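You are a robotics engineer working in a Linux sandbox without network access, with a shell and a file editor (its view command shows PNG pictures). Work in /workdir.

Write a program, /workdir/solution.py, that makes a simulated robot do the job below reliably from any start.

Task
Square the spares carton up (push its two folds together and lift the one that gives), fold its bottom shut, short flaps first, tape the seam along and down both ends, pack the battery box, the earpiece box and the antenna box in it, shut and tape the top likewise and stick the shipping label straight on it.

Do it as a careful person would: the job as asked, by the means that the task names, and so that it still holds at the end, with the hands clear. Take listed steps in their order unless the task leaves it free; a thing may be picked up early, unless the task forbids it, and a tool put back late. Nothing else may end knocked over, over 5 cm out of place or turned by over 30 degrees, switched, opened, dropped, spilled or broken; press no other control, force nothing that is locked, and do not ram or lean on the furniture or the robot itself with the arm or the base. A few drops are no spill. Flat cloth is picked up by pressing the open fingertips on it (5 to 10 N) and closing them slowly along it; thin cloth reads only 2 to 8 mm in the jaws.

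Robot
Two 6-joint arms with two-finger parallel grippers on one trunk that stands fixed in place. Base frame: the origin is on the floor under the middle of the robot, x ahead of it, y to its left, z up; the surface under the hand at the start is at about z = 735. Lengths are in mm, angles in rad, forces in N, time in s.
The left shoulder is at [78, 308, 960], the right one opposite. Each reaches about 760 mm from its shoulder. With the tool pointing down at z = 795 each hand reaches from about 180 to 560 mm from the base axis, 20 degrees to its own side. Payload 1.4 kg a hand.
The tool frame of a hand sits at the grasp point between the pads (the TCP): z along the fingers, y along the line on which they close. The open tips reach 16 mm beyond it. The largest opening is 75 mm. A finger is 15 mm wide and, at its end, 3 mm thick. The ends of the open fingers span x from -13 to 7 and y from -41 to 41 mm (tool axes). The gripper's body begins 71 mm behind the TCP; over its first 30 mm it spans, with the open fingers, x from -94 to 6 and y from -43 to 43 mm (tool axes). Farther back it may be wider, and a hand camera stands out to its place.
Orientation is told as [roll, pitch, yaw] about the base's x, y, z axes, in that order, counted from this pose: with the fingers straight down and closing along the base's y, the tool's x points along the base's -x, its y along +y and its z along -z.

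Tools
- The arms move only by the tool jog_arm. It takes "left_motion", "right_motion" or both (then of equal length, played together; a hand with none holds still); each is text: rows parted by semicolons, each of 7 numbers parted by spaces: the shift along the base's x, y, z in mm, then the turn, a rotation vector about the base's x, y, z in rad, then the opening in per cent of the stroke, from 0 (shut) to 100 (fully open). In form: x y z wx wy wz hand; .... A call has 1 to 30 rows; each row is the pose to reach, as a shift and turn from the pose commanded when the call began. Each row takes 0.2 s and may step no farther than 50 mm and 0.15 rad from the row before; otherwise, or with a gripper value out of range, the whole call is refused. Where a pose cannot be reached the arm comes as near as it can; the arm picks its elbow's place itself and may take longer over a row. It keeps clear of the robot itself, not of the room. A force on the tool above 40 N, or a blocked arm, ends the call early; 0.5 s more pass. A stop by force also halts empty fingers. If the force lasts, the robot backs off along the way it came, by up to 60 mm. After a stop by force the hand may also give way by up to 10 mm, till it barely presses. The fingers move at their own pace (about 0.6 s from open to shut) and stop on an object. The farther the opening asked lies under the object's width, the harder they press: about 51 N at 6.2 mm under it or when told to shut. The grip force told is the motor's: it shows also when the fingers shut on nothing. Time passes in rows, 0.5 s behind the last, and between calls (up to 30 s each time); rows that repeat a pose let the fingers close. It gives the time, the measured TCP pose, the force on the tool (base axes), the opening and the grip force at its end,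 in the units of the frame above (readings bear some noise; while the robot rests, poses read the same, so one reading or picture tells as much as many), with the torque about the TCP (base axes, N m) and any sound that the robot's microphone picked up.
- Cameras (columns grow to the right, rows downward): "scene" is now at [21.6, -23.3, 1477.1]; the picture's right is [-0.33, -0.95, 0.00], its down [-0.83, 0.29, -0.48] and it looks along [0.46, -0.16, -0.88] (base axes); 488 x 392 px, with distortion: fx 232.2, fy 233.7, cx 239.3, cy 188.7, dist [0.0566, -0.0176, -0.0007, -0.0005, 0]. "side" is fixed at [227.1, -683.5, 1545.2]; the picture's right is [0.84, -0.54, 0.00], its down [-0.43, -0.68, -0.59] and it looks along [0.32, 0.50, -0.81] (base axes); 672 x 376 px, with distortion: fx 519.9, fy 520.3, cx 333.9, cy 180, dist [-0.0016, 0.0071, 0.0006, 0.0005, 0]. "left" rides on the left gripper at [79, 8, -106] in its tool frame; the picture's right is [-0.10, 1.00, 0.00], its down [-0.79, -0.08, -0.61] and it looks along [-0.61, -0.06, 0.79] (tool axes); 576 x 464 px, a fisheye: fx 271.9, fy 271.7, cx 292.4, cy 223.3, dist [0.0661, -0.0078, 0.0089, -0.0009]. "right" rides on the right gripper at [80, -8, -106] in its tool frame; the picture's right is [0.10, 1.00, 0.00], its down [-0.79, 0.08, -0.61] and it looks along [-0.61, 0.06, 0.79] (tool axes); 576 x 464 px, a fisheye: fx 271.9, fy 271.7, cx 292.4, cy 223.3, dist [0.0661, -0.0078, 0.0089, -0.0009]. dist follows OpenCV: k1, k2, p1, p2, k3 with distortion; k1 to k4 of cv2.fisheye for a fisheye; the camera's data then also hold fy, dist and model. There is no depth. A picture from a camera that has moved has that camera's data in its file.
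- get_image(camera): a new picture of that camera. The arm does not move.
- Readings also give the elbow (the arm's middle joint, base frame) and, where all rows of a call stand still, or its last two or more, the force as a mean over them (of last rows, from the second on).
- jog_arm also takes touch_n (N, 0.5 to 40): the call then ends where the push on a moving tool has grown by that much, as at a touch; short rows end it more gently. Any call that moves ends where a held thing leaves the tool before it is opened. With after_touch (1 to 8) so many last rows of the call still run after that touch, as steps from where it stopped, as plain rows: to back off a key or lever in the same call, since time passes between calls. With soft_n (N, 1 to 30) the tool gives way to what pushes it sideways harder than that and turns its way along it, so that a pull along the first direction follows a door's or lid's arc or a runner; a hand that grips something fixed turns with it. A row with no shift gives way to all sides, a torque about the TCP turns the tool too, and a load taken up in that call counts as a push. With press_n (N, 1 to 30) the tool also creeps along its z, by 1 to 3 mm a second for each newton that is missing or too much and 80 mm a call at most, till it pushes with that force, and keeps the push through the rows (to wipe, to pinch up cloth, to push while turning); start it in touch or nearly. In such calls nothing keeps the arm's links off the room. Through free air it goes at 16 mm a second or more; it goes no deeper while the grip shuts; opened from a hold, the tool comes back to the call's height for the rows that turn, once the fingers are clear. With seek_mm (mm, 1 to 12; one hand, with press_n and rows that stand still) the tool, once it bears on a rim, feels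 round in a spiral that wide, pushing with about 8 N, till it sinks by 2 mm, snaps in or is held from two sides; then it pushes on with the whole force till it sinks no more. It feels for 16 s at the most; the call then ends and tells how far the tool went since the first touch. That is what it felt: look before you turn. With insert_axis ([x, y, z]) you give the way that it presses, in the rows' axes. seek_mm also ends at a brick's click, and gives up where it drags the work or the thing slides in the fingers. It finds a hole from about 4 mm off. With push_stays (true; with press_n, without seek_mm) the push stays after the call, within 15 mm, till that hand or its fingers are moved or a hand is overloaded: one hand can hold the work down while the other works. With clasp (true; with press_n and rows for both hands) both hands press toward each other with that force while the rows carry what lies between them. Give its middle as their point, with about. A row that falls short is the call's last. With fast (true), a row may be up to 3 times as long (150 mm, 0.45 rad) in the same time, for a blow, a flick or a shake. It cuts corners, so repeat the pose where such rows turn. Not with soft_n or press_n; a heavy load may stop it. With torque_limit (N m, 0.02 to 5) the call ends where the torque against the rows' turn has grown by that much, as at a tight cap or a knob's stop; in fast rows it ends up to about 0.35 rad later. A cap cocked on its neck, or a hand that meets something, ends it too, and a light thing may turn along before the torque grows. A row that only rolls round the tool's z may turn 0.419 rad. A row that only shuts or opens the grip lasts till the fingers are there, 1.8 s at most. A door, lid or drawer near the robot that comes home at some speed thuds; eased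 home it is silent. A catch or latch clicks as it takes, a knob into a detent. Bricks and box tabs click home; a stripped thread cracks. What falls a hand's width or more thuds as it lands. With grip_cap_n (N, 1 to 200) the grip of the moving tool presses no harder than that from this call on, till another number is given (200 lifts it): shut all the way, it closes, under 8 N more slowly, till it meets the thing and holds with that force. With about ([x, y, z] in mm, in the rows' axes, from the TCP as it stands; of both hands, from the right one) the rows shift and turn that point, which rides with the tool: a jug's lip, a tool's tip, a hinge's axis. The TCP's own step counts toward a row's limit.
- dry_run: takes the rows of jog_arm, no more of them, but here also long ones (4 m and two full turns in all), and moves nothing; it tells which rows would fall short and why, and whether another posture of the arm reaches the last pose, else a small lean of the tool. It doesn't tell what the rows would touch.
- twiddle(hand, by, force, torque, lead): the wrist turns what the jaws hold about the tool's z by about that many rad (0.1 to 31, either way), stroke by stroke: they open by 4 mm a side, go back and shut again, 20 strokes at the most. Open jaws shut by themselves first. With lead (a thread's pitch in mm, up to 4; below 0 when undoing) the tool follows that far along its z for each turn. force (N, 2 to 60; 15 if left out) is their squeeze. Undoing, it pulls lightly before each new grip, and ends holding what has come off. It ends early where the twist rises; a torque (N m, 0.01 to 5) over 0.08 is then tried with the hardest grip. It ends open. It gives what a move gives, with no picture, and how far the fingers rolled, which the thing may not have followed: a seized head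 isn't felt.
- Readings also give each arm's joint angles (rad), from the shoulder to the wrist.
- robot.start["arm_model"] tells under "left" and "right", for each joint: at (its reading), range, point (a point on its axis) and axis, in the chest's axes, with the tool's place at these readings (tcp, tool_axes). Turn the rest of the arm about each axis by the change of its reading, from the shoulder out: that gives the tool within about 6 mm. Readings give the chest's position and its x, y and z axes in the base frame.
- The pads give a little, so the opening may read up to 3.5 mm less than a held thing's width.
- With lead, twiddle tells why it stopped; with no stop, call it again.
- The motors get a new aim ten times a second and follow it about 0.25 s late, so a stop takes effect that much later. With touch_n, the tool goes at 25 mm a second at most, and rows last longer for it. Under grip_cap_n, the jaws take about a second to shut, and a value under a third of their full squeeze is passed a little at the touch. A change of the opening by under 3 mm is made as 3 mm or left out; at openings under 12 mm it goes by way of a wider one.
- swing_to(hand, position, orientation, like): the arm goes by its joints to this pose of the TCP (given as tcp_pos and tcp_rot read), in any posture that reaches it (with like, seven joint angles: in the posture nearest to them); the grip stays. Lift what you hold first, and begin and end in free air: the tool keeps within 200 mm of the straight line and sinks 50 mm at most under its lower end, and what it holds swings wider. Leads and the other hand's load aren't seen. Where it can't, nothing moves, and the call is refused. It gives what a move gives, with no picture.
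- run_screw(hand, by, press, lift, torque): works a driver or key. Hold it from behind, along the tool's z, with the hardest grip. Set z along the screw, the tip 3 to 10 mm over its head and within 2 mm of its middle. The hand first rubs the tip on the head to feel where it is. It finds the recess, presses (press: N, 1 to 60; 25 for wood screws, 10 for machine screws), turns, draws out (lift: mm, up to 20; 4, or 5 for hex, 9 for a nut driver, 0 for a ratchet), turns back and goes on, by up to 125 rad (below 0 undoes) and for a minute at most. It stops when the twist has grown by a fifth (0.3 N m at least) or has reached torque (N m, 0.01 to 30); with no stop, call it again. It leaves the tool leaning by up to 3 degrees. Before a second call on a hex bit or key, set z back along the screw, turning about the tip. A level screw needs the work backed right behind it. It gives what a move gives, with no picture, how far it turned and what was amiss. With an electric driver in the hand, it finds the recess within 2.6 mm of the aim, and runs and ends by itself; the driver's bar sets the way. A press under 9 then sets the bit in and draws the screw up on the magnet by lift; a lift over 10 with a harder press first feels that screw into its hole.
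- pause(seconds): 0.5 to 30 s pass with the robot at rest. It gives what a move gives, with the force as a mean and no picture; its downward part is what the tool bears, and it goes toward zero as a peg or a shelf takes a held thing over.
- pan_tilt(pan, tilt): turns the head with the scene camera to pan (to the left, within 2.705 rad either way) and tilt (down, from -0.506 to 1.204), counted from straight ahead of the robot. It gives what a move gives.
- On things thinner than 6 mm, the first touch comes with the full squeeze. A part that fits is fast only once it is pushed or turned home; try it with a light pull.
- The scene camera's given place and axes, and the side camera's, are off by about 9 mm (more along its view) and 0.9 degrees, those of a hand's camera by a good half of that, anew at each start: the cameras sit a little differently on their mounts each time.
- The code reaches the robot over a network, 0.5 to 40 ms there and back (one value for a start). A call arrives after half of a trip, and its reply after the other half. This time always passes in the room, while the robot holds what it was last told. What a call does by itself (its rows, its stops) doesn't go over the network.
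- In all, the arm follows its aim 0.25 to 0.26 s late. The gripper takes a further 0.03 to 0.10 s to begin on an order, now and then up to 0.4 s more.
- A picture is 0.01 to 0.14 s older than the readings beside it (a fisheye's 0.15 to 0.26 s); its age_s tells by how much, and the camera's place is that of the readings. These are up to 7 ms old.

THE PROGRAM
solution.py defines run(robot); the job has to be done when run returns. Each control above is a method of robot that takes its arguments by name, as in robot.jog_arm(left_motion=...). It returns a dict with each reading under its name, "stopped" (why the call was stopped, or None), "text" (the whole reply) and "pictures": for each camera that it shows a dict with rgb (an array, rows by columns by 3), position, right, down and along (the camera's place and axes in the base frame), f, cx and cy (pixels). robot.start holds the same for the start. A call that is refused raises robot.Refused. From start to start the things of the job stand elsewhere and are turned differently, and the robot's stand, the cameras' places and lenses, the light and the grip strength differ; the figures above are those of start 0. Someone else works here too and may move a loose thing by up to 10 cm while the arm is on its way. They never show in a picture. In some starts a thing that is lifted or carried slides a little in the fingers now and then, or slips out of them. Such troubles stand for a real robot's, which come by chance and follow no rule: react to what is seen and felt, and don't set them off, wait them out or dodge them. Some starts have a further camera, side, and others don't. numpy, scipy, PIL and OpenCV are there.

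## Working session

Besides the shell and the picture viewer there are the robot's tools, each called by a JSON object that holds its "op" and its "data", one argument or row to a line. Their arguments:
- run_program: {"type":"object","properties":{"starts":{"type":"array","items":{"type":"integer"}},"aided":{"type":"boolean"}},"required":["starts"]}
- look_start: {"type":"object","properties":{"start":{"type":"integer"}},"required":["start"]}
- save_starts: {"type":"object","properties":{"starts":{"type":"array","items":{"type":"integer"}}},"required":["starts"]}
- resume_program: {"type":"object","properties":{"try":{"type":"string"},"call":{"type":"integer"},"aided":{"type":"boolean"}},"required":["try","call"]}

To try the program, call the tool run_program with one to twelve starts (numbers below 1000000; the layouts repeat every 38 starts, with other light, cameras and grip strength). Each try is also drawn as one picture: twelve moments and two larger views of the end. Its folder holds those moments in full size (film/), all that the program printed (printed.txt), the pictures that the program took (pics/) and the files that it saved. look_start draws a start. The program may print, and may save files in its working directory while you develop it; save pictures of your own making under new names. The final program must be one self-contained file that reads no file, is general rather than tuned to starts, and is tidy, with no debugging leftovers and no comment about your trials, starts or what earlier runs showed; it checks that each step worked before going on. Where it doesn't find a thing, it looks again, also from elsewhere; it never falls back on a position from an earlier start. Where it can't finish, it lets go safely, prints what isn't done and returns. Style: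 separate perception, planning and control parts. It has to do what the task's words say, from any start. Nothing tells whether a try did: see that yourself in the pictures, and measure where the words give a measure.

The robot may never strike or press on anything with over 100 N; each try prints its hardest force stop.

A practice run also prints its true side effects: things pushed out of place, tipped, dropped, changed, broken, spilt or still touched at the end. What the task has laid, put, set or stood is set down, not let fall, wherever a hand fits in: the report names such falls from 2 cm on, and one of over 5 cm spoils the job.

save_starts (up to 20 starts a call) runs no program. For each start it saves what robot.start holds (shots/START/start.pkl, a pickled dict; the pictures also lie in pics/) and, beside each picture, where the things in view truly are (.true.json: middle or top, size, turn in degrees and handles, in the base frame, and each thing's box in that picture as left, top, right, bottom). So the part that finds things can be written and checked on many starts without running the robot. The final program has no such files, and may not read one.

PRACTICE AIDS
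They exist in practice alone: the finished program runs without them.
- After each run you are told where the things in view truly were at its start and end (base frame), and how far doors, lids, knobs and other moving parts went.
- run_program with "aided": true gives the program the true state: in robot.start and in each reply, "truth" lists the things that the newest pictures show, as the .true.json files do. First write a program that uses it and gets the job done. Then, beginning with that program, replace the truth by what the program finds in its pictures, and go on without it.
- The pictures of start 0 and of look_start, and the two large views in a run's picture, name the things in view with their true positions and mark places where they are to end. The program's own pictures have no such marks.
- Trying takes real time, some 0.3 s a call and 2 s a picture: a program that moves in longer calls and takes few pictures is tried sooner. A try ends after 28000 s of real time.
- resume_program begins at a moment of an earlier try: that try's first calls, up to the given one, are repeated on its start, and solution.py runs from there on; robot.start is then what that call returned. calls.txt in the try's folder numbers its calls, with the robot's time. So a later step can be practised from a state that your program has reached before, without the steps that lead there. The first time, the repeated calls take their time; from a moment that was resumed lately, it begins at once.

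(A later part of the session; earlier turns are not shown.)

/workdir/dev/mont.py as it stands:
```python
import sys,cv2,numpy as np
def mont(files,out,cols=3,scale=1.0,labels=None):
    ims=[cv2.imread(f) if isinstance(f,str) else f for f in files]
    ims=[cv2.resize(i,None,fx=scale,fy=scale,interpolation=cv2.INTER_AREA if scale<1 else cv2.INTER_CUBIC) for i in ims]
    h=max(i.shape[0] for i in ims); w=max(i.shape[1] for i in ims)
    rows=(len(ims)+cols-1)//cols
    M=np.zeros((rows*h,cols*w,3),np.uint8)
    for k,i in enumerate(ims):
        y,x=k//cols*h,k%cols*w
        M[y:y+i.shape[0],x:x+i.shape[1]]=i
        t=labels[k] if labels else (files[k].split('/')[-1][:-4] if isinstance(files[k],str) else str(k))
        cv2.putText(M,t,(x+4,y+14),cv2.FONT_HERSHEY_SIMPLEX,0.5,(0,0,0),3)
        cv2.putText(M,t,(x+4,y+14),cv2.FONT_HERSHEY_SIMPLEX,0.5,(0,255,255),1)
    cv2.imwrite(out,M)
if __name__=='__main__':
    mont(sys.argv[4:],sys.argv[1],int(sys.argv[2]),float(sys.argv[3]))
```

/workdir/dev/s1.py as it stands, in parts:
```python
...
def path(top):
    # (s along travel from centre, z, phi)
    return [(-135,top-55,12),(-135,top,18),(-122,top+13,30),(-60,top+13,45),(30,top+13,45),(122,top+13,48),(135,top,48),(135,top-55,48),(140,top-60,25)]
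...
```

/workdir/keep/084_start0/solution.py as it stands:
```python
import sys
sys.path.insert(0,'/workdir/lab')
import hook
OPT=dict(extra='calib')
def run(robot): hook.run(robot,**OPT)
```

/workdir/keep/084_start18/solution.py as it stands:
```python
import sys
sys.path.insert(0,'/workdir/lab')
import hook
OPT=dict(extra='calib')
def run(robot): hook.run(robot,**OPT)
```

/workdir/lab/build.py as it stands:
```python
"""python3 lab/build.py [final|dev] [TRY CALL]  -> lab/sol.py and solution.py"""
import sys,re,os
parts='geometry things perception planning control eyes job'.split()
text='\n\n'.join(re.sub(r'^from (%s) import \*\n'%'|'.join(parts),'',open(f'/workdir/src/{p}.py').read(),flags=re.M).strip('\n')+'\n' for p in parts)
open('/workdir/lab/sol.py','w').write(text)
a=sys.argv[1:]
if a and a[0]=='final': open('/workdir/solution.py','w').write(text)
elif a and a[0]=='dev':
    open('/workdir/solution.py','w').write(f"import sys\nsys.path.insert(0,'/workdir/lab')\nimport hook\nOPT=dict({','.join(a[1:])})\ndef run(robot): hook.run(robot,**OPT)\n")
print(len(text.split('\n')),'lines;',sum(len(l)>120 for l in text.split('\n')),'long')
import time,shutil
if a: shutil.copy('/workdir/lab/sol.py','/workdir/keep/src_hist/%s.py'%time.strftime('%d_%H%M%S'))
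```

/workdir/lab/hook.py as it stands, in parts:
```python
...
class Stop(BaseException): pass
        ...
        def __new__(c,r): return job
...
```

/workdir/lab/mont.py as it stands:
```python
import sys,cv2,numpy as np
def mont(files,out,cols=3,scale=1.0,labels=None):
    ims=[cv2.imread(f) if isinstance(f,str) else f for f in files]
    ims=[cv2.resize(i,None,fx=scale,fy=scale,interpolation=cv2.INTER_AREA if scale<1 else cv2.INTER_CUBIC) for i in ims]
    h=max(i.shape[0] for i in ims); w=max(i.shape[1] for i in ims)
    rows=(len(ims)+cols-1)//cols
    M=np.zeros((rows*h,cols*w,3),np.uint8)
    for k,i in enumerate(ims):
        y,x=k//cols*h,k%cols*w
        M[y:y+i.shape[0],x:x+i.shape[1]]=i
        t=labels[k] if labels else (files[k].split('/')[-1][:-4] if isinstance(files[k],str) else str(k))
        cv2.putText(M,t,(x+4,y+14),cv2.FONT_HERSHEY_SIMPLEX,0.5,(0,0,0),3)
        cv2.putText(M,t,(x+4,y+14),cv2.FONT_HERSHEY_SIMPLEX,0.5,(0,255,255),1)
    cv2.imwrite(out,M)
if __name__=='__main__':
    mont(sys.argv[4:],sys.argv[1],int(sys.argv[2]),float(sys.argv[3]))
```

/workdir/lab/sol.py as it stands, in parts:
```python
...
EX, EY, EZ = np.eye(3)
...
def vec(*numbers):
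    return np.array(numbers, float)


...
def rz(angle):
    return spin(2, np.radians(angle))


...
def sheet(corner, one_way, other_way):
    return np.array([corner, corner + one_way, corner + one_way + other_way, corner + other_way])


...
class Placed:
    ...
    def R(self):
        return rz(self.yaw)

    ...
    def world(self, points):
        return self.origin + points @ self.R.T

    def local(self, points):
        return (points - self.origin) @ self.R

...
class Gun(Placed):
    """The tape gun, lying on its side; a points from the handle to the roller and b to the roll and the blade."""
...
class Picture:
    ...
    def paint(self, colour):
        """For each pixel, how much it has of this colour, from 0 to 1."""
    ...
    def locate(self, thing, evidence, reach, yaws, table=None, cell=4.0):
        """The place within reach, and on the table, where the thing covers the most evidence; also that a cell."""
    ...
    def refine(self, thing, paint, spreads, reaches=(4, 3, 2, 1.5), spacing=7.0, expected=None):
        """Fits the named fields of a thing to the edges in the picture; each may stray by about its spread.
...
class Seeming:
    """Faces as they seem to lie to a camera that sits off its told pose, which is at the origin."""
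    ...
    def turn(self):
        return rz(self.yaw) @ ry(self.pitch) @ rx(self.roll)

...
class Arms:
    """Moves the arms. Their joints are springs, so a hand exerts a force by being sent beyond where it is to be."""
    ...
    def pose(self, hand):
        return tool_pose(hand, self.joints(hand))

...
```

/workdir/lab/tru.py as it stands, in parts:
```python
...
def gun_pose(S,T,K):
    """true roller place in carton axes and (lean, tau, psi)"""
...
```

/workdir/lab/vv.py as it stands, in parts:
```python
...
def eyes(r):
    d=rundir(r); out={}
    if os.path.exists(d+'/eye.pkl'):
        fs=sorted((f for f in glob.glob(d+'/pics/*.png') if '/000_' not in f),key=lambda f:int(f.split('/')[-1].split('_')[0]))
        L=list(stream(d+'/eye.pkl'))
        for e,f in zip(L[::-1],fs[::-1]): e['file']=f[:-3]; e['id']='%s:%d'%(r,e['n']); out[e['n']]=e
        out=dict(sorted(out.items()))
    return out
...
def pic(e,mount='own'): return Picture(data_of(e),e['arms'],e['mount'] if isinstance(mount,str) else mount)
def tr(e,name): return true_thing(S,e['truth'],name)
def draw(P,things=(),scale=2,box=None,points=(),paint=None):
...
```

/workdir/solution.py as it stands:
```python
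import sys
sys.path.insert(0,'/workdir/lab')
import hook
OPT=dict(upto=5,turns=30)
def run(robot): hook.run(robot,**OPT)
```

```bash
cd /workdir; cat lab/extras.py lab/hook.py lab/vv.py lab/ed.py; cat lab/sum.sh lab/lg.sh; ls runs 2>/dev/null | tail; ls
```

```text
from tru import *
PICS=True
def patch(S,spy,job,log):
    def find_roller(picture,carton,expected):
        K=true_carton(S,spy.T); g=gun_pose(S,spy.T,carton)
        if g is None: return expected
        log('   ROLLER read',carton.local(expected),'true',*g)
        seen=carton.world(g[0])
        return seen+(carton.origin-K.origin)*[1,1,0] if isinstance(K,S.Carton) else seen
    S.find_roller=find_roller
    fit=S.fit_arm
    def fit2(h,views,flat):
        r=fit(h,views,flat)
        if r: log('   FLAW',h,len(views),np.degrees(r[0].angles),r[0].shift,r[1][0])
        return r
    S.fit_arm=fit2
    move=S.Taping.move
    def move2(s,*a,**k):
        move(s,*a,**k)
        if PICS: job.eyes.picture(); job.eyes.hand_picture('left')
        K=true_carton(S,spy.T); g=gun_pose(S,spy.T,K if isinstance(K,S.Carton) else s.carton)
        log('      aim',a[-1],'read',s.roller().round(),'F',(s.arms.force('right')@s.carton.R).round(),'true',*([x.round() for x in g] if g else []))
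    S.Taping.move=move2
def fine(S,spy,log,who,cam=None):
    """split the go calls of a Job method into one call an aim"""
    import sys
    go=S.Arms.go
    def go2(s,step=25.0,turn=0.1,rise=4.0,cap=None,**hands):
        if sys._getframe(1).f_code.co_name not in who: return go(s,step,turn,rise,cap,**hands)
        ways={h:[w] if isinstance(w,S.Aim) else list(w) for h,w in hands.items()}
        for i in range(max(map(len,ways.values()))):
            go(s,step,turn,rise,cap,**{h:w[min(i,len(w)-1)] for h,w in ways.items()})
            if cam: spy.job.eyes.picture() if cam=='scene' else spy.job.eyes.hand_picture(cam)
    S.Arms.go=go2
def calib(S,spy,job,log):
    """survey, then touches on the flat carton"""
    job.survey(); A=job.arms; flat=job.carton
    for h in S.HANDS:
        out=[]; sg=S.TOWARD_MIDDLE[h]
        for tilt,hd,roll in((0,0,0),(20,0,90*sg),(35,-85*sg,0),(40,0,0),(55,-30*sg,0),(55,-50*sg,80*sg),(30,-40*sg,-90*sg)):
            R=S.attitude(tilt,hd,roll)
            for l in (0,60,120,-60):
                tip=flat.at(85-sg*(130-l),-30*(l!=0),10)
                if S.way_through(h,[S.tip_aim(tip+35*S.EZ,R),S.tip_aim(tip,R)],S.SHUT_HAND,S.lowered(job.around(h,'carton'),8)).score>0.1: break
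            else: continue
            try:
                A.loads[h]=S.FINGERTIPS; A.travel(h,S.tip_aim(tip+35*S.EZ,R,0)); A.go(step=10,**{h:[S.tip_aim(tip,R),S.Aim(push=-5*S.EZ),S.Aim()]})
                p,R0=A.reading(h); out.append('t%d %.0f(%.0f)'%(tilt,A.point(h)[2]-735,(p+16*R0[:,2])[2]-735))
                A.go(**{h:S.tip_aim(tip+35*S.EZ,R,0,S.ZERO)})
            except S.Failed as e: log(e)
        print(h[0],*out); A.rest([h])
import pickle,os,sys,time,traceback,glob,io,numpy as np
import sol as S
from tru import *
np.set_printoptions(precision=1,suppress=True,linewidth=200)
_f=None
def log(*a):
    global _f
    if _f is None: _f=open('log.txt','a')
    print(*a,file=_f,flush=True)
KNOWN=('stops so far','stopped','text','t','truth','pictures','chest position','chest axes','head pan, tilt')
def caller():
    f=sys._getframe(2); names=[]
    while f:
        if type(f.f_locals.get('self')).__name__ in('Job','Taping') and f.f_code.co_name not in('repeat','<lambda>'): names.append(f.f_code.co_name)
        f=f.f_back
    return '<'.join(names[:2])
class Spy:
    def __init__(s,robot):
        s._r=robot; s.start=robot.start; s.Refused=robot.Refused; s.n=0; s.T={}; s.all={}; s.hist=open('hist.pkl','ab'); s.said=''; s.job=None; s.t=0; s.heard=''
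        s._t(robot.start)
    def _t(s,r):
        if r.get('truth'): s.T={t['name']:t for t in r['truth']}; s.all.update(s.T)
    def __getattr__(s,name):
        f=getattr(s._r,name)
        def g(**kw):
            s.n+=1; who=caller()
            try: r=f(**kw)
            except s.Refused as e:
                log('#%d %s REFUSED %s'%(s.n,name,e)); raise
            s._t(r); s.t=r.get('t',s.t)
            pickle.dump((s.n,name,kw,{k:v for k,v in r.items() if k not in('pictures','text')},who),s.hist); s.hist.flush()
            if name=='get_image': log('#%d'%s.n,who,'pic',kw['camera']); return r
            if name=='pan_tilt': return r
            hs=[h for h in S.HANDS if h+'_motion' in kw or kw.get('hand')==h]
            ex={k:v for k,v in r.items() if k not in KNOWN and not any(k==h+x for h in S.HANDS for x in('_tcp_pos','_tcp_rot','_wrist_force','_torque','_width','_grip_force','_joint angles','_elbow','_mean force'," joints allow a turn about the tool's z of"))}
            now=show(true_carton(S,s.T)) if s.T else ''
            log('#%d t%.0f'%(s.n,s.t),who,name if name!='jog_arm' else '',*['%s%s F%s w%.1f'%(h[0].upper(),np.array(r[h+'_tcp_pos']).round().astype(int),np.array(r[h+'_wrist_force']).round().astype(int),r[h+'_width']) for h in hs],'STOP '+str(r['stopped']) if r.get('stopped') else '',ex or '','| '+now if now!=s.said else '')
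            s.said=now
            return r
        return g
class P(pickle.Pickler):
    def persistent_id(s,o): return 'robot' if isinstance(o,Spy) else None
def records(run,robot=None):
    class U(pickle.Unpickler):
        def persistent_load(s,k): return robot
    f=open(glob.glob('/workdir/runs/'+run+'*')[0]+'/keep.pkl','rb')
    while True:
        try: yield U(f).load()
        except EOFError: return
S.Job0=S.Job
class Stop(BaseException): pass
def run(robot,resume=None,upto=99,extra=None,fallback=True,fine=None,turns=999):
    spy=Spy(robot); first=0; t0=time.time()
    if resume:
        n,first,job=[k for k in records(resume[0],spy) if k[0]==resume[1]][-1]; spy.n=n
        S.FLAWS.update(getattr(job,'flaws',{}))
        if not hasattr(job.eyes,'mounts'): job.eyes.mounts={'scene':job.eyes.mount}
        if 'left_tcp_pos' in robot.start: job.arms.state=robot.start
    else: job=S.Job(spy)
    spy.job=job; eyes=open('eye.pkl','ab')
    said=[]
    def say(*a):
        log('!!',*a); said.append(a[0][:40])
        if len(said)<4: print('#%d'%spy.n,' '.join(a)[:90])
        if said[-3:]==[said[-1]]*3: raise Stop
    S.print=say
    find,picture,hand_picture=S.Eyes.find,S.Eyes.picture,S.Eyes.hand_picture
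    def find2(s,name,*a,**k):
        try: t=find(s,name,*a,**k)
        except S.Failed:
            t=true_thing(S,spy.all,name)
            if not fallback or t is None or isinstance(t,str): raise
            if isinstance(t,S.Carton): t=S.replace(t,skew=0,**{f:getattr(s.arms.things[name],f,0) for f in S.SIDES if getattr(t,f)==-99})
            s.arms.things[name]=t; log('!! FALLBACK',name)
        log('   SEE',name,show(t),'| true',show(true_thing(S,spy.T,name))); return t
    def keep(f,cam):
        def g(s,*a,**k):
            p=f(s,*a,**k); pickle.dump(dict(n=spy.n,cam=cam or a[0],who=caller(),arms=p.arms,mount=s.mounts.get(cam or a[0]),flaws=dict(S.FLAWS),data={k:v for k,v in p.data.items() if k!='rgb'},things=dict(s.arms.things),truth=spy.T,
               state={k:v for k,v in s.arms.state.items() if k not in('pictures','text','truth')},grasp=job.grasp),eyes); eyes.flush(); return p
        return g
    S.Eyes.find,S.Eyes.picture,S.Eyes.hand_picture=find2,keep(picture,'scene'),keep(hand_picture,None)
    import extras; extras.patch(S,spy,job,log)
    if fine: extras.fine(S,spy,log,*fine)
    count=[0]
    if extra: return getattr(extras,extra)(S,spy,job,log)
    plan=job.plan; keepf=open('keep.pkl','ab')
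    def wrap(i,what,step):
        def g():
            count[0]+=1
            if i>upto or count[0]>turns: raise Stop
            job.flaws=dict(S.FLAWS); P(keepf).dump((spy.n,i,job)); keepf.flush()
            log('== %d %s @%d t%.0f cpu%.0f real%.0f'%(i,what,spy.n,spy.t,time.process_time(),time.time()-t0)); return step()
        return g
    steps=[(what,wrap(i,what,step),turns) for i,(what,step,turns) in enumerate(plan())][first:]
    S.Job.plan=lambda s:steps
    class J:
        def __new__(c,r): return job
    S.Job=J
    job.__class__=S.Job0; S.Job0.__qualname__='Job0'
    try: S.run(spy)
    except Stop: pass
    except Exception: log(traceback.format_exc()); print(traceback.format_exc()[-700:])
    if robot.__class__.__name__!='Fake': robot.pan_tilt(pan=2.6,tilt=0)
    log('== END @%d t%.0f cpu%.0f real%.0f'%(spy.n,spy.t,time.process_time(),time.time()-t0))
"""viewing runs"""
import sys,glob,json,pickle,os,io
sys.path.insert(0,'/workdir/lab')
import sol as S
from sol import *
from tru import *
from mont import mont
np.set_printoptions(precision=1,suppress=True,linewidth=200)
def rundir(r):
    a,*b=str(r).split('/'); return glob.glob('/workdir/runs/%03d_start%s'%(int(a),b[0] if b else '*'))[0]
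def stream(f):
    f=open(f,'rb')
    while True:
        try: yield pickle.load(f)
        except EOFError: return
def eyes(r):
    d=rundir(r); out={}
    if os.path.exists(d+'/eye.pkl'):
        fs=sorted((f for f in glob.glob(d+'/pics/*.png') if '/000_' not in f),key=lambda f:int(f.split('/')[-1].split('_')[0]))
        L=list(stream(d+'/eye.pkl'))
        for e,f in zip(L[::-1],fs[::-1]): e['file']=f[:-3]; e['id']='%s:%d'%(r,e['n']); out[e['n']]=e
        out=dict(sorted(out.items()))
    return out
def data_of(e):
    f=e['file']; j=dict(e.get('data') or json.load(open(f+'json'))); FLAWS.update(e.get('flaws',{})); j['rgb']=cv2.imread(f+'png')[...,::-1].copy(); return j
def pic(e,mount='own'): return Picture(data_of(e),e['arms'],e['mount'] if isinstance(mount,str) else mount)
def tr(e,name): return true_thing(S,e['truth'],name)
def draw(P,things=(),scale=2,box=None,points=(),paint=None):
    im=P.rgb.astype(np.uint8)[...,::-1] if paint is None else np.dstack([(255*np.clip(paint,0,1)).astype(np.uint8)]*3)
    im=cv2.resize(im,None,fx=scale,fy=scale,interpolation=cv2.INTER_CUBIC)
    dot=lambda p,c,r=4:cv2.circle(im,tuple((((p+.5)*scale-.5)*4).round().astype(int).tolist()),r,c,-1,cv2.LINE_AA,2)
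    for t in things:
        if t is None or isinstance(t,str): continue
        F=t.faces(); (f,c,s),ac,ol=P.edges(F,7.); px=P.camera.project(F[f,c]*(1-s)+F[f,(c+1)%4]*s)
        for p,o in zip(px,ol): dot(p,(0,255,0) if o else (255,255,0))
    for p in points: dot(P.camera.project(np.array(p)),(255,0,255),6)
    if box is not None:
        if len(box)==2:
            c=P.camera.project(np.array(box[0])); r=box[1]; box=(c[0]-r,c[1]-r,c[0]+r,c[1]+r)
        x0,y0,x1,y1=[int(max(v,0)*scale) for v in box]; im=im[y0:y1,x0:x1]
    return im
def shot(i,cam='scene'):
    st=pickle.load(open(f'/workdir/shots/{i}/start.pkl','rb')); return st['pictures'][cam],st
if __name__=='__main__':
    E=eyes(sys.argv[1]); ns=[int(x) for x in sys.argv[4:]]
    mont([draw(pic(E[n]),[t for k,t in E[n]['things'].items()],float(sys.argv[3])) for n in ns],'/tmp/v.png',int(sys.argv[2]),1,['%d %s'%(n,E[n]['who']) for n in ns])
def arms_of(st):
    A=Arms.__new__(Arms); A.state=st; A.loads=dict.fromkeys(HANDS,Load()); return A.balls(HANDS,13)
def shot_truth(i,cam='scene'): return {t['name']:t for t in json.load(open(glob.glob(f'/workdir/shots/{i}/pics/*{cam}.true.json')[0]))['things']}
def sub(f,*pairs):
    p='/workdir/src/'+f+'.py' if '/' not in f else f; s=open(p).read()
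    for a,b in zip(pairs[::2],pairs[1::2]):
        assert s.count(a)==1,(s.count(a),a); s=s.replace(a,b)
    open(p,'w').write(s)
def cut(f,a,b,new):
    p='/workdir/src/'+f+'.py' if '/' not in f else f; s=open(p).read()
    assert s.count(a)==1,(s.count(a),a); i=s.index(a); j=s.index(b,i+1) if b else len(s); open(p,'w').write(s[:i]+new+s[j:])
#!/bin/bash
# sum.sh RUN : steps and troubles of each start
for d in /workdir/runs/$(printf %03d $((10#$1)))_start*; do echo -n "${d##*start}: "; awk '/^== END/{printf "END %s %s %s",$3,$4,$6; next} /^==/{for(i=1;i<=NF;i++) if($i~/^@/) c=$i; if($2!=l) printf "| %s%s ",$2,c; else printf "%s ",c; l=$2} /^!!/{s=$0; sub(/^!! (Trouble: )?/,"",s); printf "[%s] ",substr(s,1,70)} /Error/{printf "[%s] ",$0}' $d/log.txt; echo; done
#!/bin/bash
# lg.sh RUN[/START] [from] [to] : log without pictures
r=${1%%/*}; s='*'; [[ $1 == */* ]] && s=${1##*/}
awk -v a=${2:-0} -v b=${3:-99999} '/^#[0-9]/{n=substr($1,2)+0} n>=a&&n<=b' /workdir/runs/$(printf %03d $((10#$r)))_start$s/log.txt | grep -v " pic \|see_boxes  \|^#[0-9]* t[0-9]* see_[a-z<_]*  [LR]" | sed 's/  */ /g; s/\[ /[/g; s/ w0.0//g; s/<[a-z_]* / /' | cut -c1-${W:-150}
084_start18
085_start0
085_start1
085_start18
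085_start27
086_start14
087_start0
087_start1
087_start18
087_start27
dev
keep
lab
pics
runs
shots
solution.py
src
start0
tmp
v
```

```bash
cd /workdir; lab/sum.sh 87; W=200 lab/lg.sh 87/27 240 290; cat lab/tru.py
```

```text
0: @0 | 1@66 @75 | 2@77 @87 @98 @110 @123 @153 | 3@156 @163 | 4@165 @174 @182 [the right hand cannot reach [ 410. -109. 1006.].] @194 @202 @208 @216 @222 @230 @236 @244 @250 @258 @264 @272 @278 @286 @292 [Not done: fold the bottom shut; tape the bottom; turn the carton over;] END @301 t637 real624
1: @0 | 1@66 @75 | 2@77 @87 @98 @110 @123 [a fingertip slipped off its fold.] @142 [FALLBACK battery box] @169 [FALLBACK battery box] @196 [a fingertip slipped off its fold.] @215 [FALLBACK battery box] @243 @273 | 3@276 @283 | 4@285 @294 @304 @312 @318 @324 | 5@326 @419 @515 @611 @707 [Not done: tape the bottom; turn the carton over; pack the boxes; fold ] END @803 t1050 real1407
18: @0 | 1@66 @73 @83 | 2@85 @95 @106 @118 @131 @144 @157 @170 @183 @196 @209 @222 @235 @248 @261 @274 @287 @300 [Not done: square the carton up; stand the carton on end; fold the bott] END @315 t444 real430
27: @0 | 1@66 @75 | 2@77 @87 @98 @110 [a fingertip slipped off its fold.] @129 @142 [a fingertip slipped off its fold.] @161 @174 @204 | 3@207 @214 | 4@216 @225 @235 @243 @249 @255 @261 | 5@263 [FALLBACK carton] @361 [FALLBACK carton] [the right hand cannot reach [ 601. -296. 1156.].] @393 [FALLBACK carton] @495 [FALLBACK carton] @596 [FALLBACK carton] [Not done: tape the bottom; turn the carton over; pack the boxes; fold ] END @699 t964 real1380
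#240 t417 pinch L[460 -36 997] F[0 1 0] w2.6 | 429 -140 -53.0 B sk0.5 LRFB 84 91 -0 1
#241 t418 tow L[490 -74 999] F[-2 3 0] w2.6 | 480 -178 -41.0 B sk-2.3 LRFB 84 91 -0 1
#242 t420 unpinch L[492 -76 995] F[1 -1 1] w44.6 
#243 t421 unpinch L[466 -52 1035] F[3 -1 1] w44.6 
== 4 fold the bottom shut @243 t421 cpu38 real443
 SEE carton 482 -178 -41.0 B sk-1.1 LRFB 85 93 -0 2 | true 478 -176 -41.0 B sk-2.3 LRFB 84 91 -0 ?
#246 t428 fold_long_flap L[495 -65 1034] F[-2 4 0] | 480 -178 -41.0 B sk-2.3 LRFB 84 91 -0 1
#247 t433 fold_long_flap L[447 -123 942] F[-6 5 4] | 480 -180 -41.0 B sk-2.3 LRFB 90 91 -0 90
#248 t438 fold_long_flap pause 
#249 t440 fold_long_flap L[457 -112 1040] F[5 -6 2] | 480 -180 -41.0 B sk-2.3 LRFB 86 91 -0 51
== 4 fold the bottom shut @249 t440 cpu39 real461
 SEE carton 481 -180 -40.9 B sk-1.9 LRFB 86 93 -0 54 | true 477 -178 -41.0 B sk-2.3 LRFB 86 91 -0 ?
#252 t449 fold_long_flap L[356 -213 1032] F[-1 2 0] | 480 -180 -41.0 B sk-2.3 LRFB 86 91 -0 51
#253 t453 fold_long_flap L[410 -149 937] F[-1 2 13] | 486 -176 -42.0 B sk-1.0 LRFB 90 91 90 47
#254 t458 fold_long_flap pause 
#255 t460 fold_long_flap L[406 -162 1037] F[6 -6 2] | 486 -175 -42.0 B sk-1.0 LRFB 88 91 52 46
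== 4 fold the bottom shut @255 t460 cpu41 real480
 SEE carton 487 -176 -42.0 B sk-1.9 LRFB 87 93 53 28 | true 485 -174 -42.0 B sk-1.0 LRFB 88 91 52 ?
#258 t467 fold_long_flap L[498 -59 1039] F[4 -4 1] | 486 -175 -42.0 B sk-1.0 LRFB 88 91 52 46
#259 t473 fold_long_flap L[429 -98 901] F[-5 7 -1] | 466 -231 -29.0 B sk-1.5 LRFB 88 91 52 51
#260 t477 fold_long_flap pause 
#261 t479 fold_long_flap L[457 -102 1036] F[0 2 -2] 
== 4 fold the bottom shut @261 t479 cpu41 real495
 SEE carton 468 -232 -28.8 B sk-1.8 LRFB 89 93 53 54 | true 465 -230 -29.0 B sk-1.5 LRFB 88 91 52 51
== 5 tape the bottom @263 t482 cpu42 real497
 SEE gun 377 -649 37.5 | true 374 -657 37.0
#265 t487 take_gun R[343 -706 834] F[-4 7 0] w45.2 | wall [423.0, -306.0, 871.0] -29.0
#267 t489 take_gun R[345 -707 765] F[-4 9 2] w45.2 
#268 t490 take_gun R[344 -708 764] F[1 -4 0] w21.8 
#269 t492 take_gun R[348 -704 788] F[-1 0 -5] w21.8 
#270 t493 tape R[349 -705 852] F[1 -3 -6] w21.8 
#271 t497 hold_seam L[383 -188 1019] F[2 -2 1] w74.9 | 466 -231 -29.0 B sk-1.5 LRFB 88 91 52 51
#272 t499 hold_seam L[379 -192 935] F[0 0 20] w74.9 | 467 -230 -29.0 B sk-1.5 LRFB 90 91 90 90
!! FALLBACK carton
 SEE carton 467 -230 -29.0 B sk0.0 LRFB 90 91 90 90 | true 467 -230 -29.0 B sk-1.5 LRFB 90 91 90 90
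#278 t510 sight R[503 -414 1161] F[4 -4 -1] w21.8 
#279 t513 sight R[531 -263 1177] F[5 -1 1] w21.8 
 ROLLER read [98.9 5. 51.4] true [90.6 3.5 63. ] [14.9 1.2 2.2]
#282 t516 move R[595 -297 1077] F[9 -4 -1] w21.8 
 aim (161.5, -54, 14) read [167. 5. -49.] F [-0. -1. -0.] true [166. 4. -37.] [16. 1. 3.]
#285 t518 move R[565 -284 1080] F[13 -7 -2] w21.8 {'heard': 'rip'} | 464 -228 -29.0 B sk-1.5 LRFB 90 91 90 90
 aim (136.5, -50, 14, -7) read [126. 3. -47.] F [-6. -0. -1.] true [136. 1. -33.] [15. 2. 1.]
#288 t520 move R[561 -284 1104] F[2 -1 -6] w21.8 {'heard': 'rip'} | 460 -226 -29.0 B sk-1.5 LRFB 90 91 90 90
 aim (136.5, -25, 14, -7) read [120. -0. -22.] F [-6. 0. -1.] true [135. -2. -8.] [14. 1. 2.]
"""truth -> my things"""
import numpy as np
def true_carton(S,T):
    c=T.get('spares carton')
    if not c: return None
    if c['tilt']<25:
        ang=next((T[k]['now'] for k in('spares carton left wall','spares carton right wall') if k in T),-1)
        return S.Tube(*c['centre'][:2],c['yaw'],ang)
    if c['tilt']<80: return 'tilt %d w %s'%(c['tilt'],[T[k]['now'] for k in('spares carton left wall','spares carton right wall') if k in T][:1])
    p=np.array(c['centre']); yaw=S.wrapped(c['yaw']+45,180)-45; b=S.rz(yaw)[:,1]
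    bw=T.get('spares carton back wall')
    if bw: mid=(p+bw['centre'])/2
    else:
        o=[np.array(t.get('pivot',t.get('centre'))) for k,t in T.items() if k.startswith('spares carton ') and 'flap' in k and 'front' not in k]
        if not o: return 'wall %s %s'%(c['centre'],c['yaw'])
        mid=p+b*86.5*np.sign((np.mean(o,0)-p)@b)
    K=S.Carton(mid[0],mid[1],yaw,S.RIM_BOTTOM_UP if p[2]>830 else S.RIM_UPRIGHT,0,-99,-99,-99,-99); f={}
    for k,t in T.items():
        if k.startswith('spares carton ') and 'flap' in k and 'pivot' in t and t['pivot'][2]>p[2]+20:
            l=K.local(np.array(t['pivot'])); f[max(S.SIDES,key=lambda s:S.SIDES[s]@(l/[123,88,1]))]=t['now']
    sk=next((T[k]['now'] for k in('spares carton left wall','spares carton right wall') if k in T),90)
    return S.replace(K,skew=sk-90,**f)
def true_thing(S,T,name):
    if name=='carton': return true_carton(S,T)
    k={'gun':'red tape gun','feeder':'shipping label','label':'shipping label'}.get(name,name); t=T.get(k)
    if not t or 'centre' not in t: return None
    x,y,z=t['centre']; yaw=t.get('yaw',0)
    if name=='gun': return S.Gun(x,y,yaw)
    if name=='feeder': return S.Feeder(x,y,S.wrapped(yaw+90))
    if name=='label': return S.Label(x,y,S.wrapped(yaw+90),z)
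    if name=='leaflet': return S.Leaflet(x-96,y,yaw+90)
    if name in S.BOX_SIZES: return S.Box(x,y,yaw,name,z-S.BOX_SIZES[name][2]/2)
def show(t):
    if t is None or isinstance(t,str): return str(t)
    n=type(t).__name__; s='%.0f %.0f %.1f'%(t.x,t.y,t.yaw)
    if n=='Tube': s+=' <%.1f'%t.angle
    if n=='Carton': s+=' %s sk%.1f LRFB %s'%('B' if t.rim>900 else 'U',t.skew,' '.join('?' if v==-99 else '%.0f'%v for v in(t.left,t.right,t.front,t.back)))
    return s
def gun_pose(S,T,K):
    """true roller place in carton axes and (lean, tau, psi)"""
    from scipy.optimize import least_squares
    t=T.get('red tape gun')
    if not t or 'handles' not in t: return None
    c=K.local(np.array(t['centre'])); h=(np.array(t['handles'][0])-t['centre'])@K.R
    Gof=lambda x:S.rz(x[2])@S.rx(x[1])@np.column_stack([(S.sin(x[0]),0,-S.cos(x[0])),(S.cos(x[0]),0,S.sin(x[0])),(0,-1,0)])
    def res(x):
        G=Gof(x); return np.r_[(G@[-93,-17,0]-h)/.4,(np.degrees(np.arccos(G[2,2]))-t['tilt'])/.3,S.wrapped(S.heading(G[:,0])+K.yaw-t['yaw'])/.3]
    x=min((least_squares(res,(35,k,0)) for k in(-3,3)),key=lambda r:r.cost).x
    return c+Gof(x)@S.Gun.ROLLER,x
```

```bash
cd /workdir; export OMP_NUM_THREADS=1 PYTHONPATH=$PYTHONPATH:lab:tmp; python3 lab/build.py; cat > tmp/r1.py <<'E'
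from vv import *
ims=[];lab=[]
for r in('87/1','87/27'):
    E=eyes(r); L=[e for e in E.values() if e['cam']=='scene' and e['who'].startswith('sight')]
    print(r,[e['n'] for e in L])
    for e in L[:2]:
        P=pic(e); K=tr(e,'carton'); g=gun_pose(S,e['truth'],K); c=K.world(g[0])
        pts=[c+k*K.b for k in(-24,0,24)]
        ims.append(draw(P,[],6,(c,45),pts)); lab.append(e['id'])
        ims.append(draw(P,[],6,(c,45),pts,P.paint('tape'))); lab.append('tape')
mont(ims,'/tmp/v.png',4,1,lab)
E
python3 tmp/r1.py
```

```text
2477 lines; 18 long
87/1 [339, 435, 531, 627, 722]
87/27 [281, 382, 415, 516, 618]
```

View /tmp/v.png

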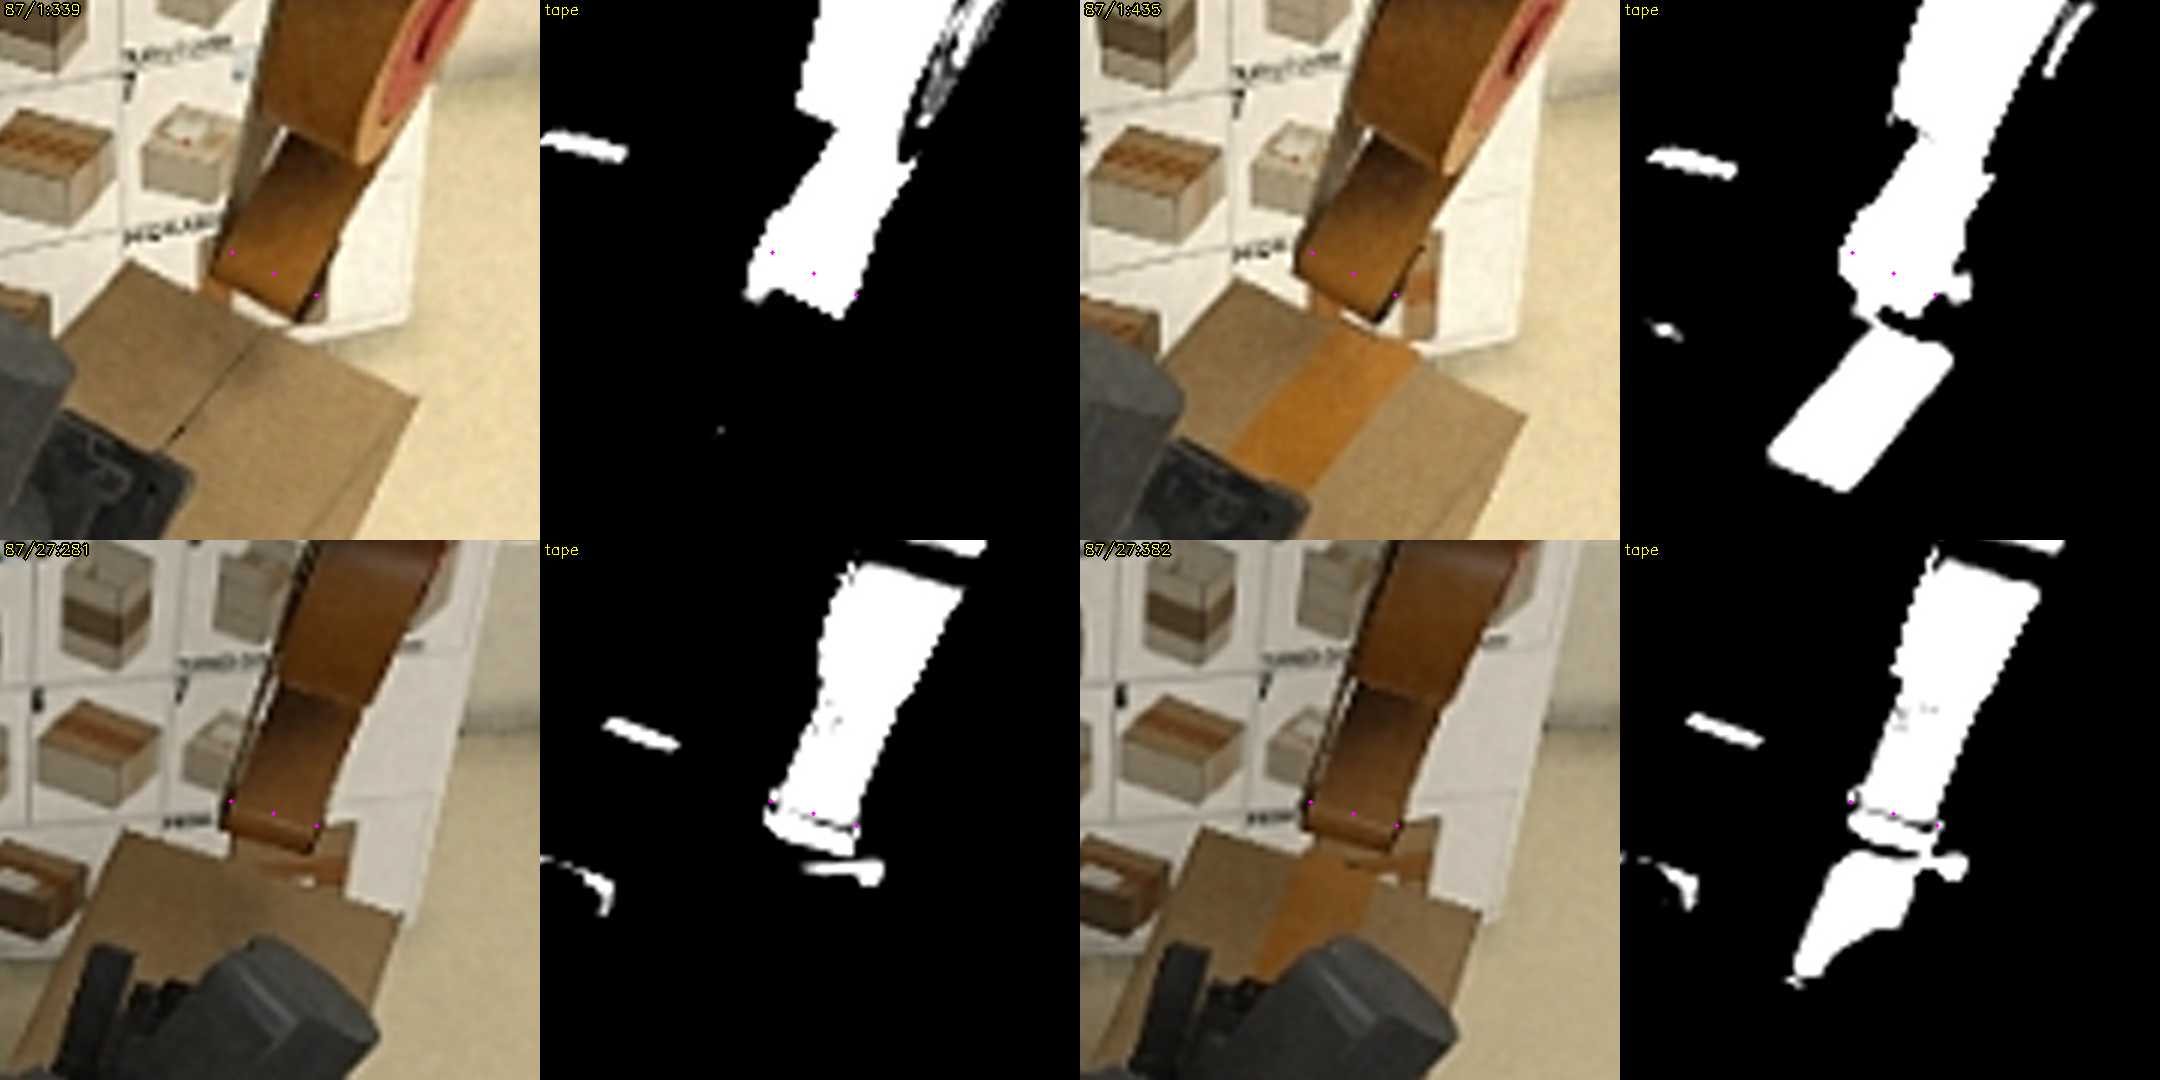

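```bash
cd /workdir; export OMP_NUM_THREADS=1 PYTHONPATH=$PYTHONPATH:lab:tmp; cat > tmp/r2.py <<'E'
from vv import *
def strip(path): return np.array([sheet(a+24*EZ,b-a,-48*EZ) for a,b in zip(path,path[1:])])
def arc(c,r,angles): return c+r*rz(vec(*angles))[:,:,0]
ROLLF=strip(arc(Gun.ROLL,55,range(0,361,30)))
BAND=strip(np.r_[arc(Gun.ROLL,55,[-28]),arc(Gun.ROLLER,13.5,range(-125,60,45))])
def find(P,p,axes):
    paint=P.paint('tape')
    told=Seeming(p+(np.r_[ROLLF,BAND]-Gun.ROLLER)@axes.T,p)
    seen,cover=P.locate(told,paint-0.5,36,[0],cell=2.0)
    seen2,shown,fitting=P.refine(seen,paint,dict(x=10,y=10,roll=4,pitch=4,yaw=3),spacing=4.0)
    return seen,seen2,cover,shown,fitting
ims=[];lab=[]
for r in('87/1','87/27'):
    E=eyes(r); L=[e for e in E.values() if e['cam']=='scene' and e['who'][:4] in('sigh','move')]
    for e in L:
        K=tr(e,'carton')
        if not isinstance(K,Carton): continue
        g=gun_pose(S,e['truth'],K)
        if g is None or g[0][0]<60 or g[0][2]<5: continue
        P=pic(e); A=Arms.__new__(Arms); A.state=e['state']; p,R=A.pose('right'); axes=R@e['grasp'].T; p=p+axes@(Gun.ROLLER-Gun.GRIP)
        c=K.world(g[0]); p0=p.copy(); p[2]=c[2]
        s1,s2,cover,shown,fit=find(P,p,axes); q=p+s2.turn@vec(s2.x,s2.y,0)
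        K2,sh,ft=P.refine(e['things']['carton'],P.paint('brown'),dict(x=6,y=6,yaw=3))
        print(e['id'],e['who'][:4],'true',g[0].round(),g[1].round(),'read-true',(K.local(p0)-g[0]).round(),'loc',(K.local(p+vec(s1.x,s1.y,0))-g[0])[:2].round(),'err',(K.local(q)-g[0])[:2],'rel',(K2.local(q)-g[0])[:2],'%.2f %d %.2f | %d %.2f'%(cover,shown,fit,sh,ft))
        if len(ims)<4+4*(r=='87/27') and g[0][0]<125: ims.append(draw(P,[s2,K2],5,(c,50))); lab.append(e['id'])
mont(ims,'/tmp/v.png',4,1,lab)
E
python3 tmp/r2.py | awk 'NR%2==1'
```

```text
87/1:339 sigh true [97.  3. 52.] [15.  2.  2.] read-true [ 2.  8. -4.] loc [1. 4.] err [0.7 3.5] rel [-1.4 -1.2] 0.06 0 0.00 | 251 0.86
87/1:531 sigh true [97. 28. 49.] [16.  8.  3.] read-true [  1. -17.  -1.] loc [ 0. -4.] err [ 0.4 -3.9] rel [-0.7 -8.2] 0.06 0 0.00 | 252 0.84
87/1:722 sigh true [96.  5. 50.] [15.  2. -1.] read-true [ 5.  5. -2.] loc [-30.  -7.] err [-33.8 -11.3] rel [-35.6 -15.6] 0.08 149 0.24 | 254 0.82
87/27:382 sigh true [90.  2. 62.] [15.  1.  1.] read-true [  7.   3. -12.] loc [-32.  -1.] err [-14.3  -1.9] rel [-12.7  -2.1] 0.06 100 0.67 | 213 0.74
87/27:516 sigh true [85. -0. 59.] [14.  1.  2.] read-true [  8.   4. -11.] loc [-30.  -1.] err [-15.9   0.7] rel [-15.    0.5] 0.08 105 0.43 | 212 0.75
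```

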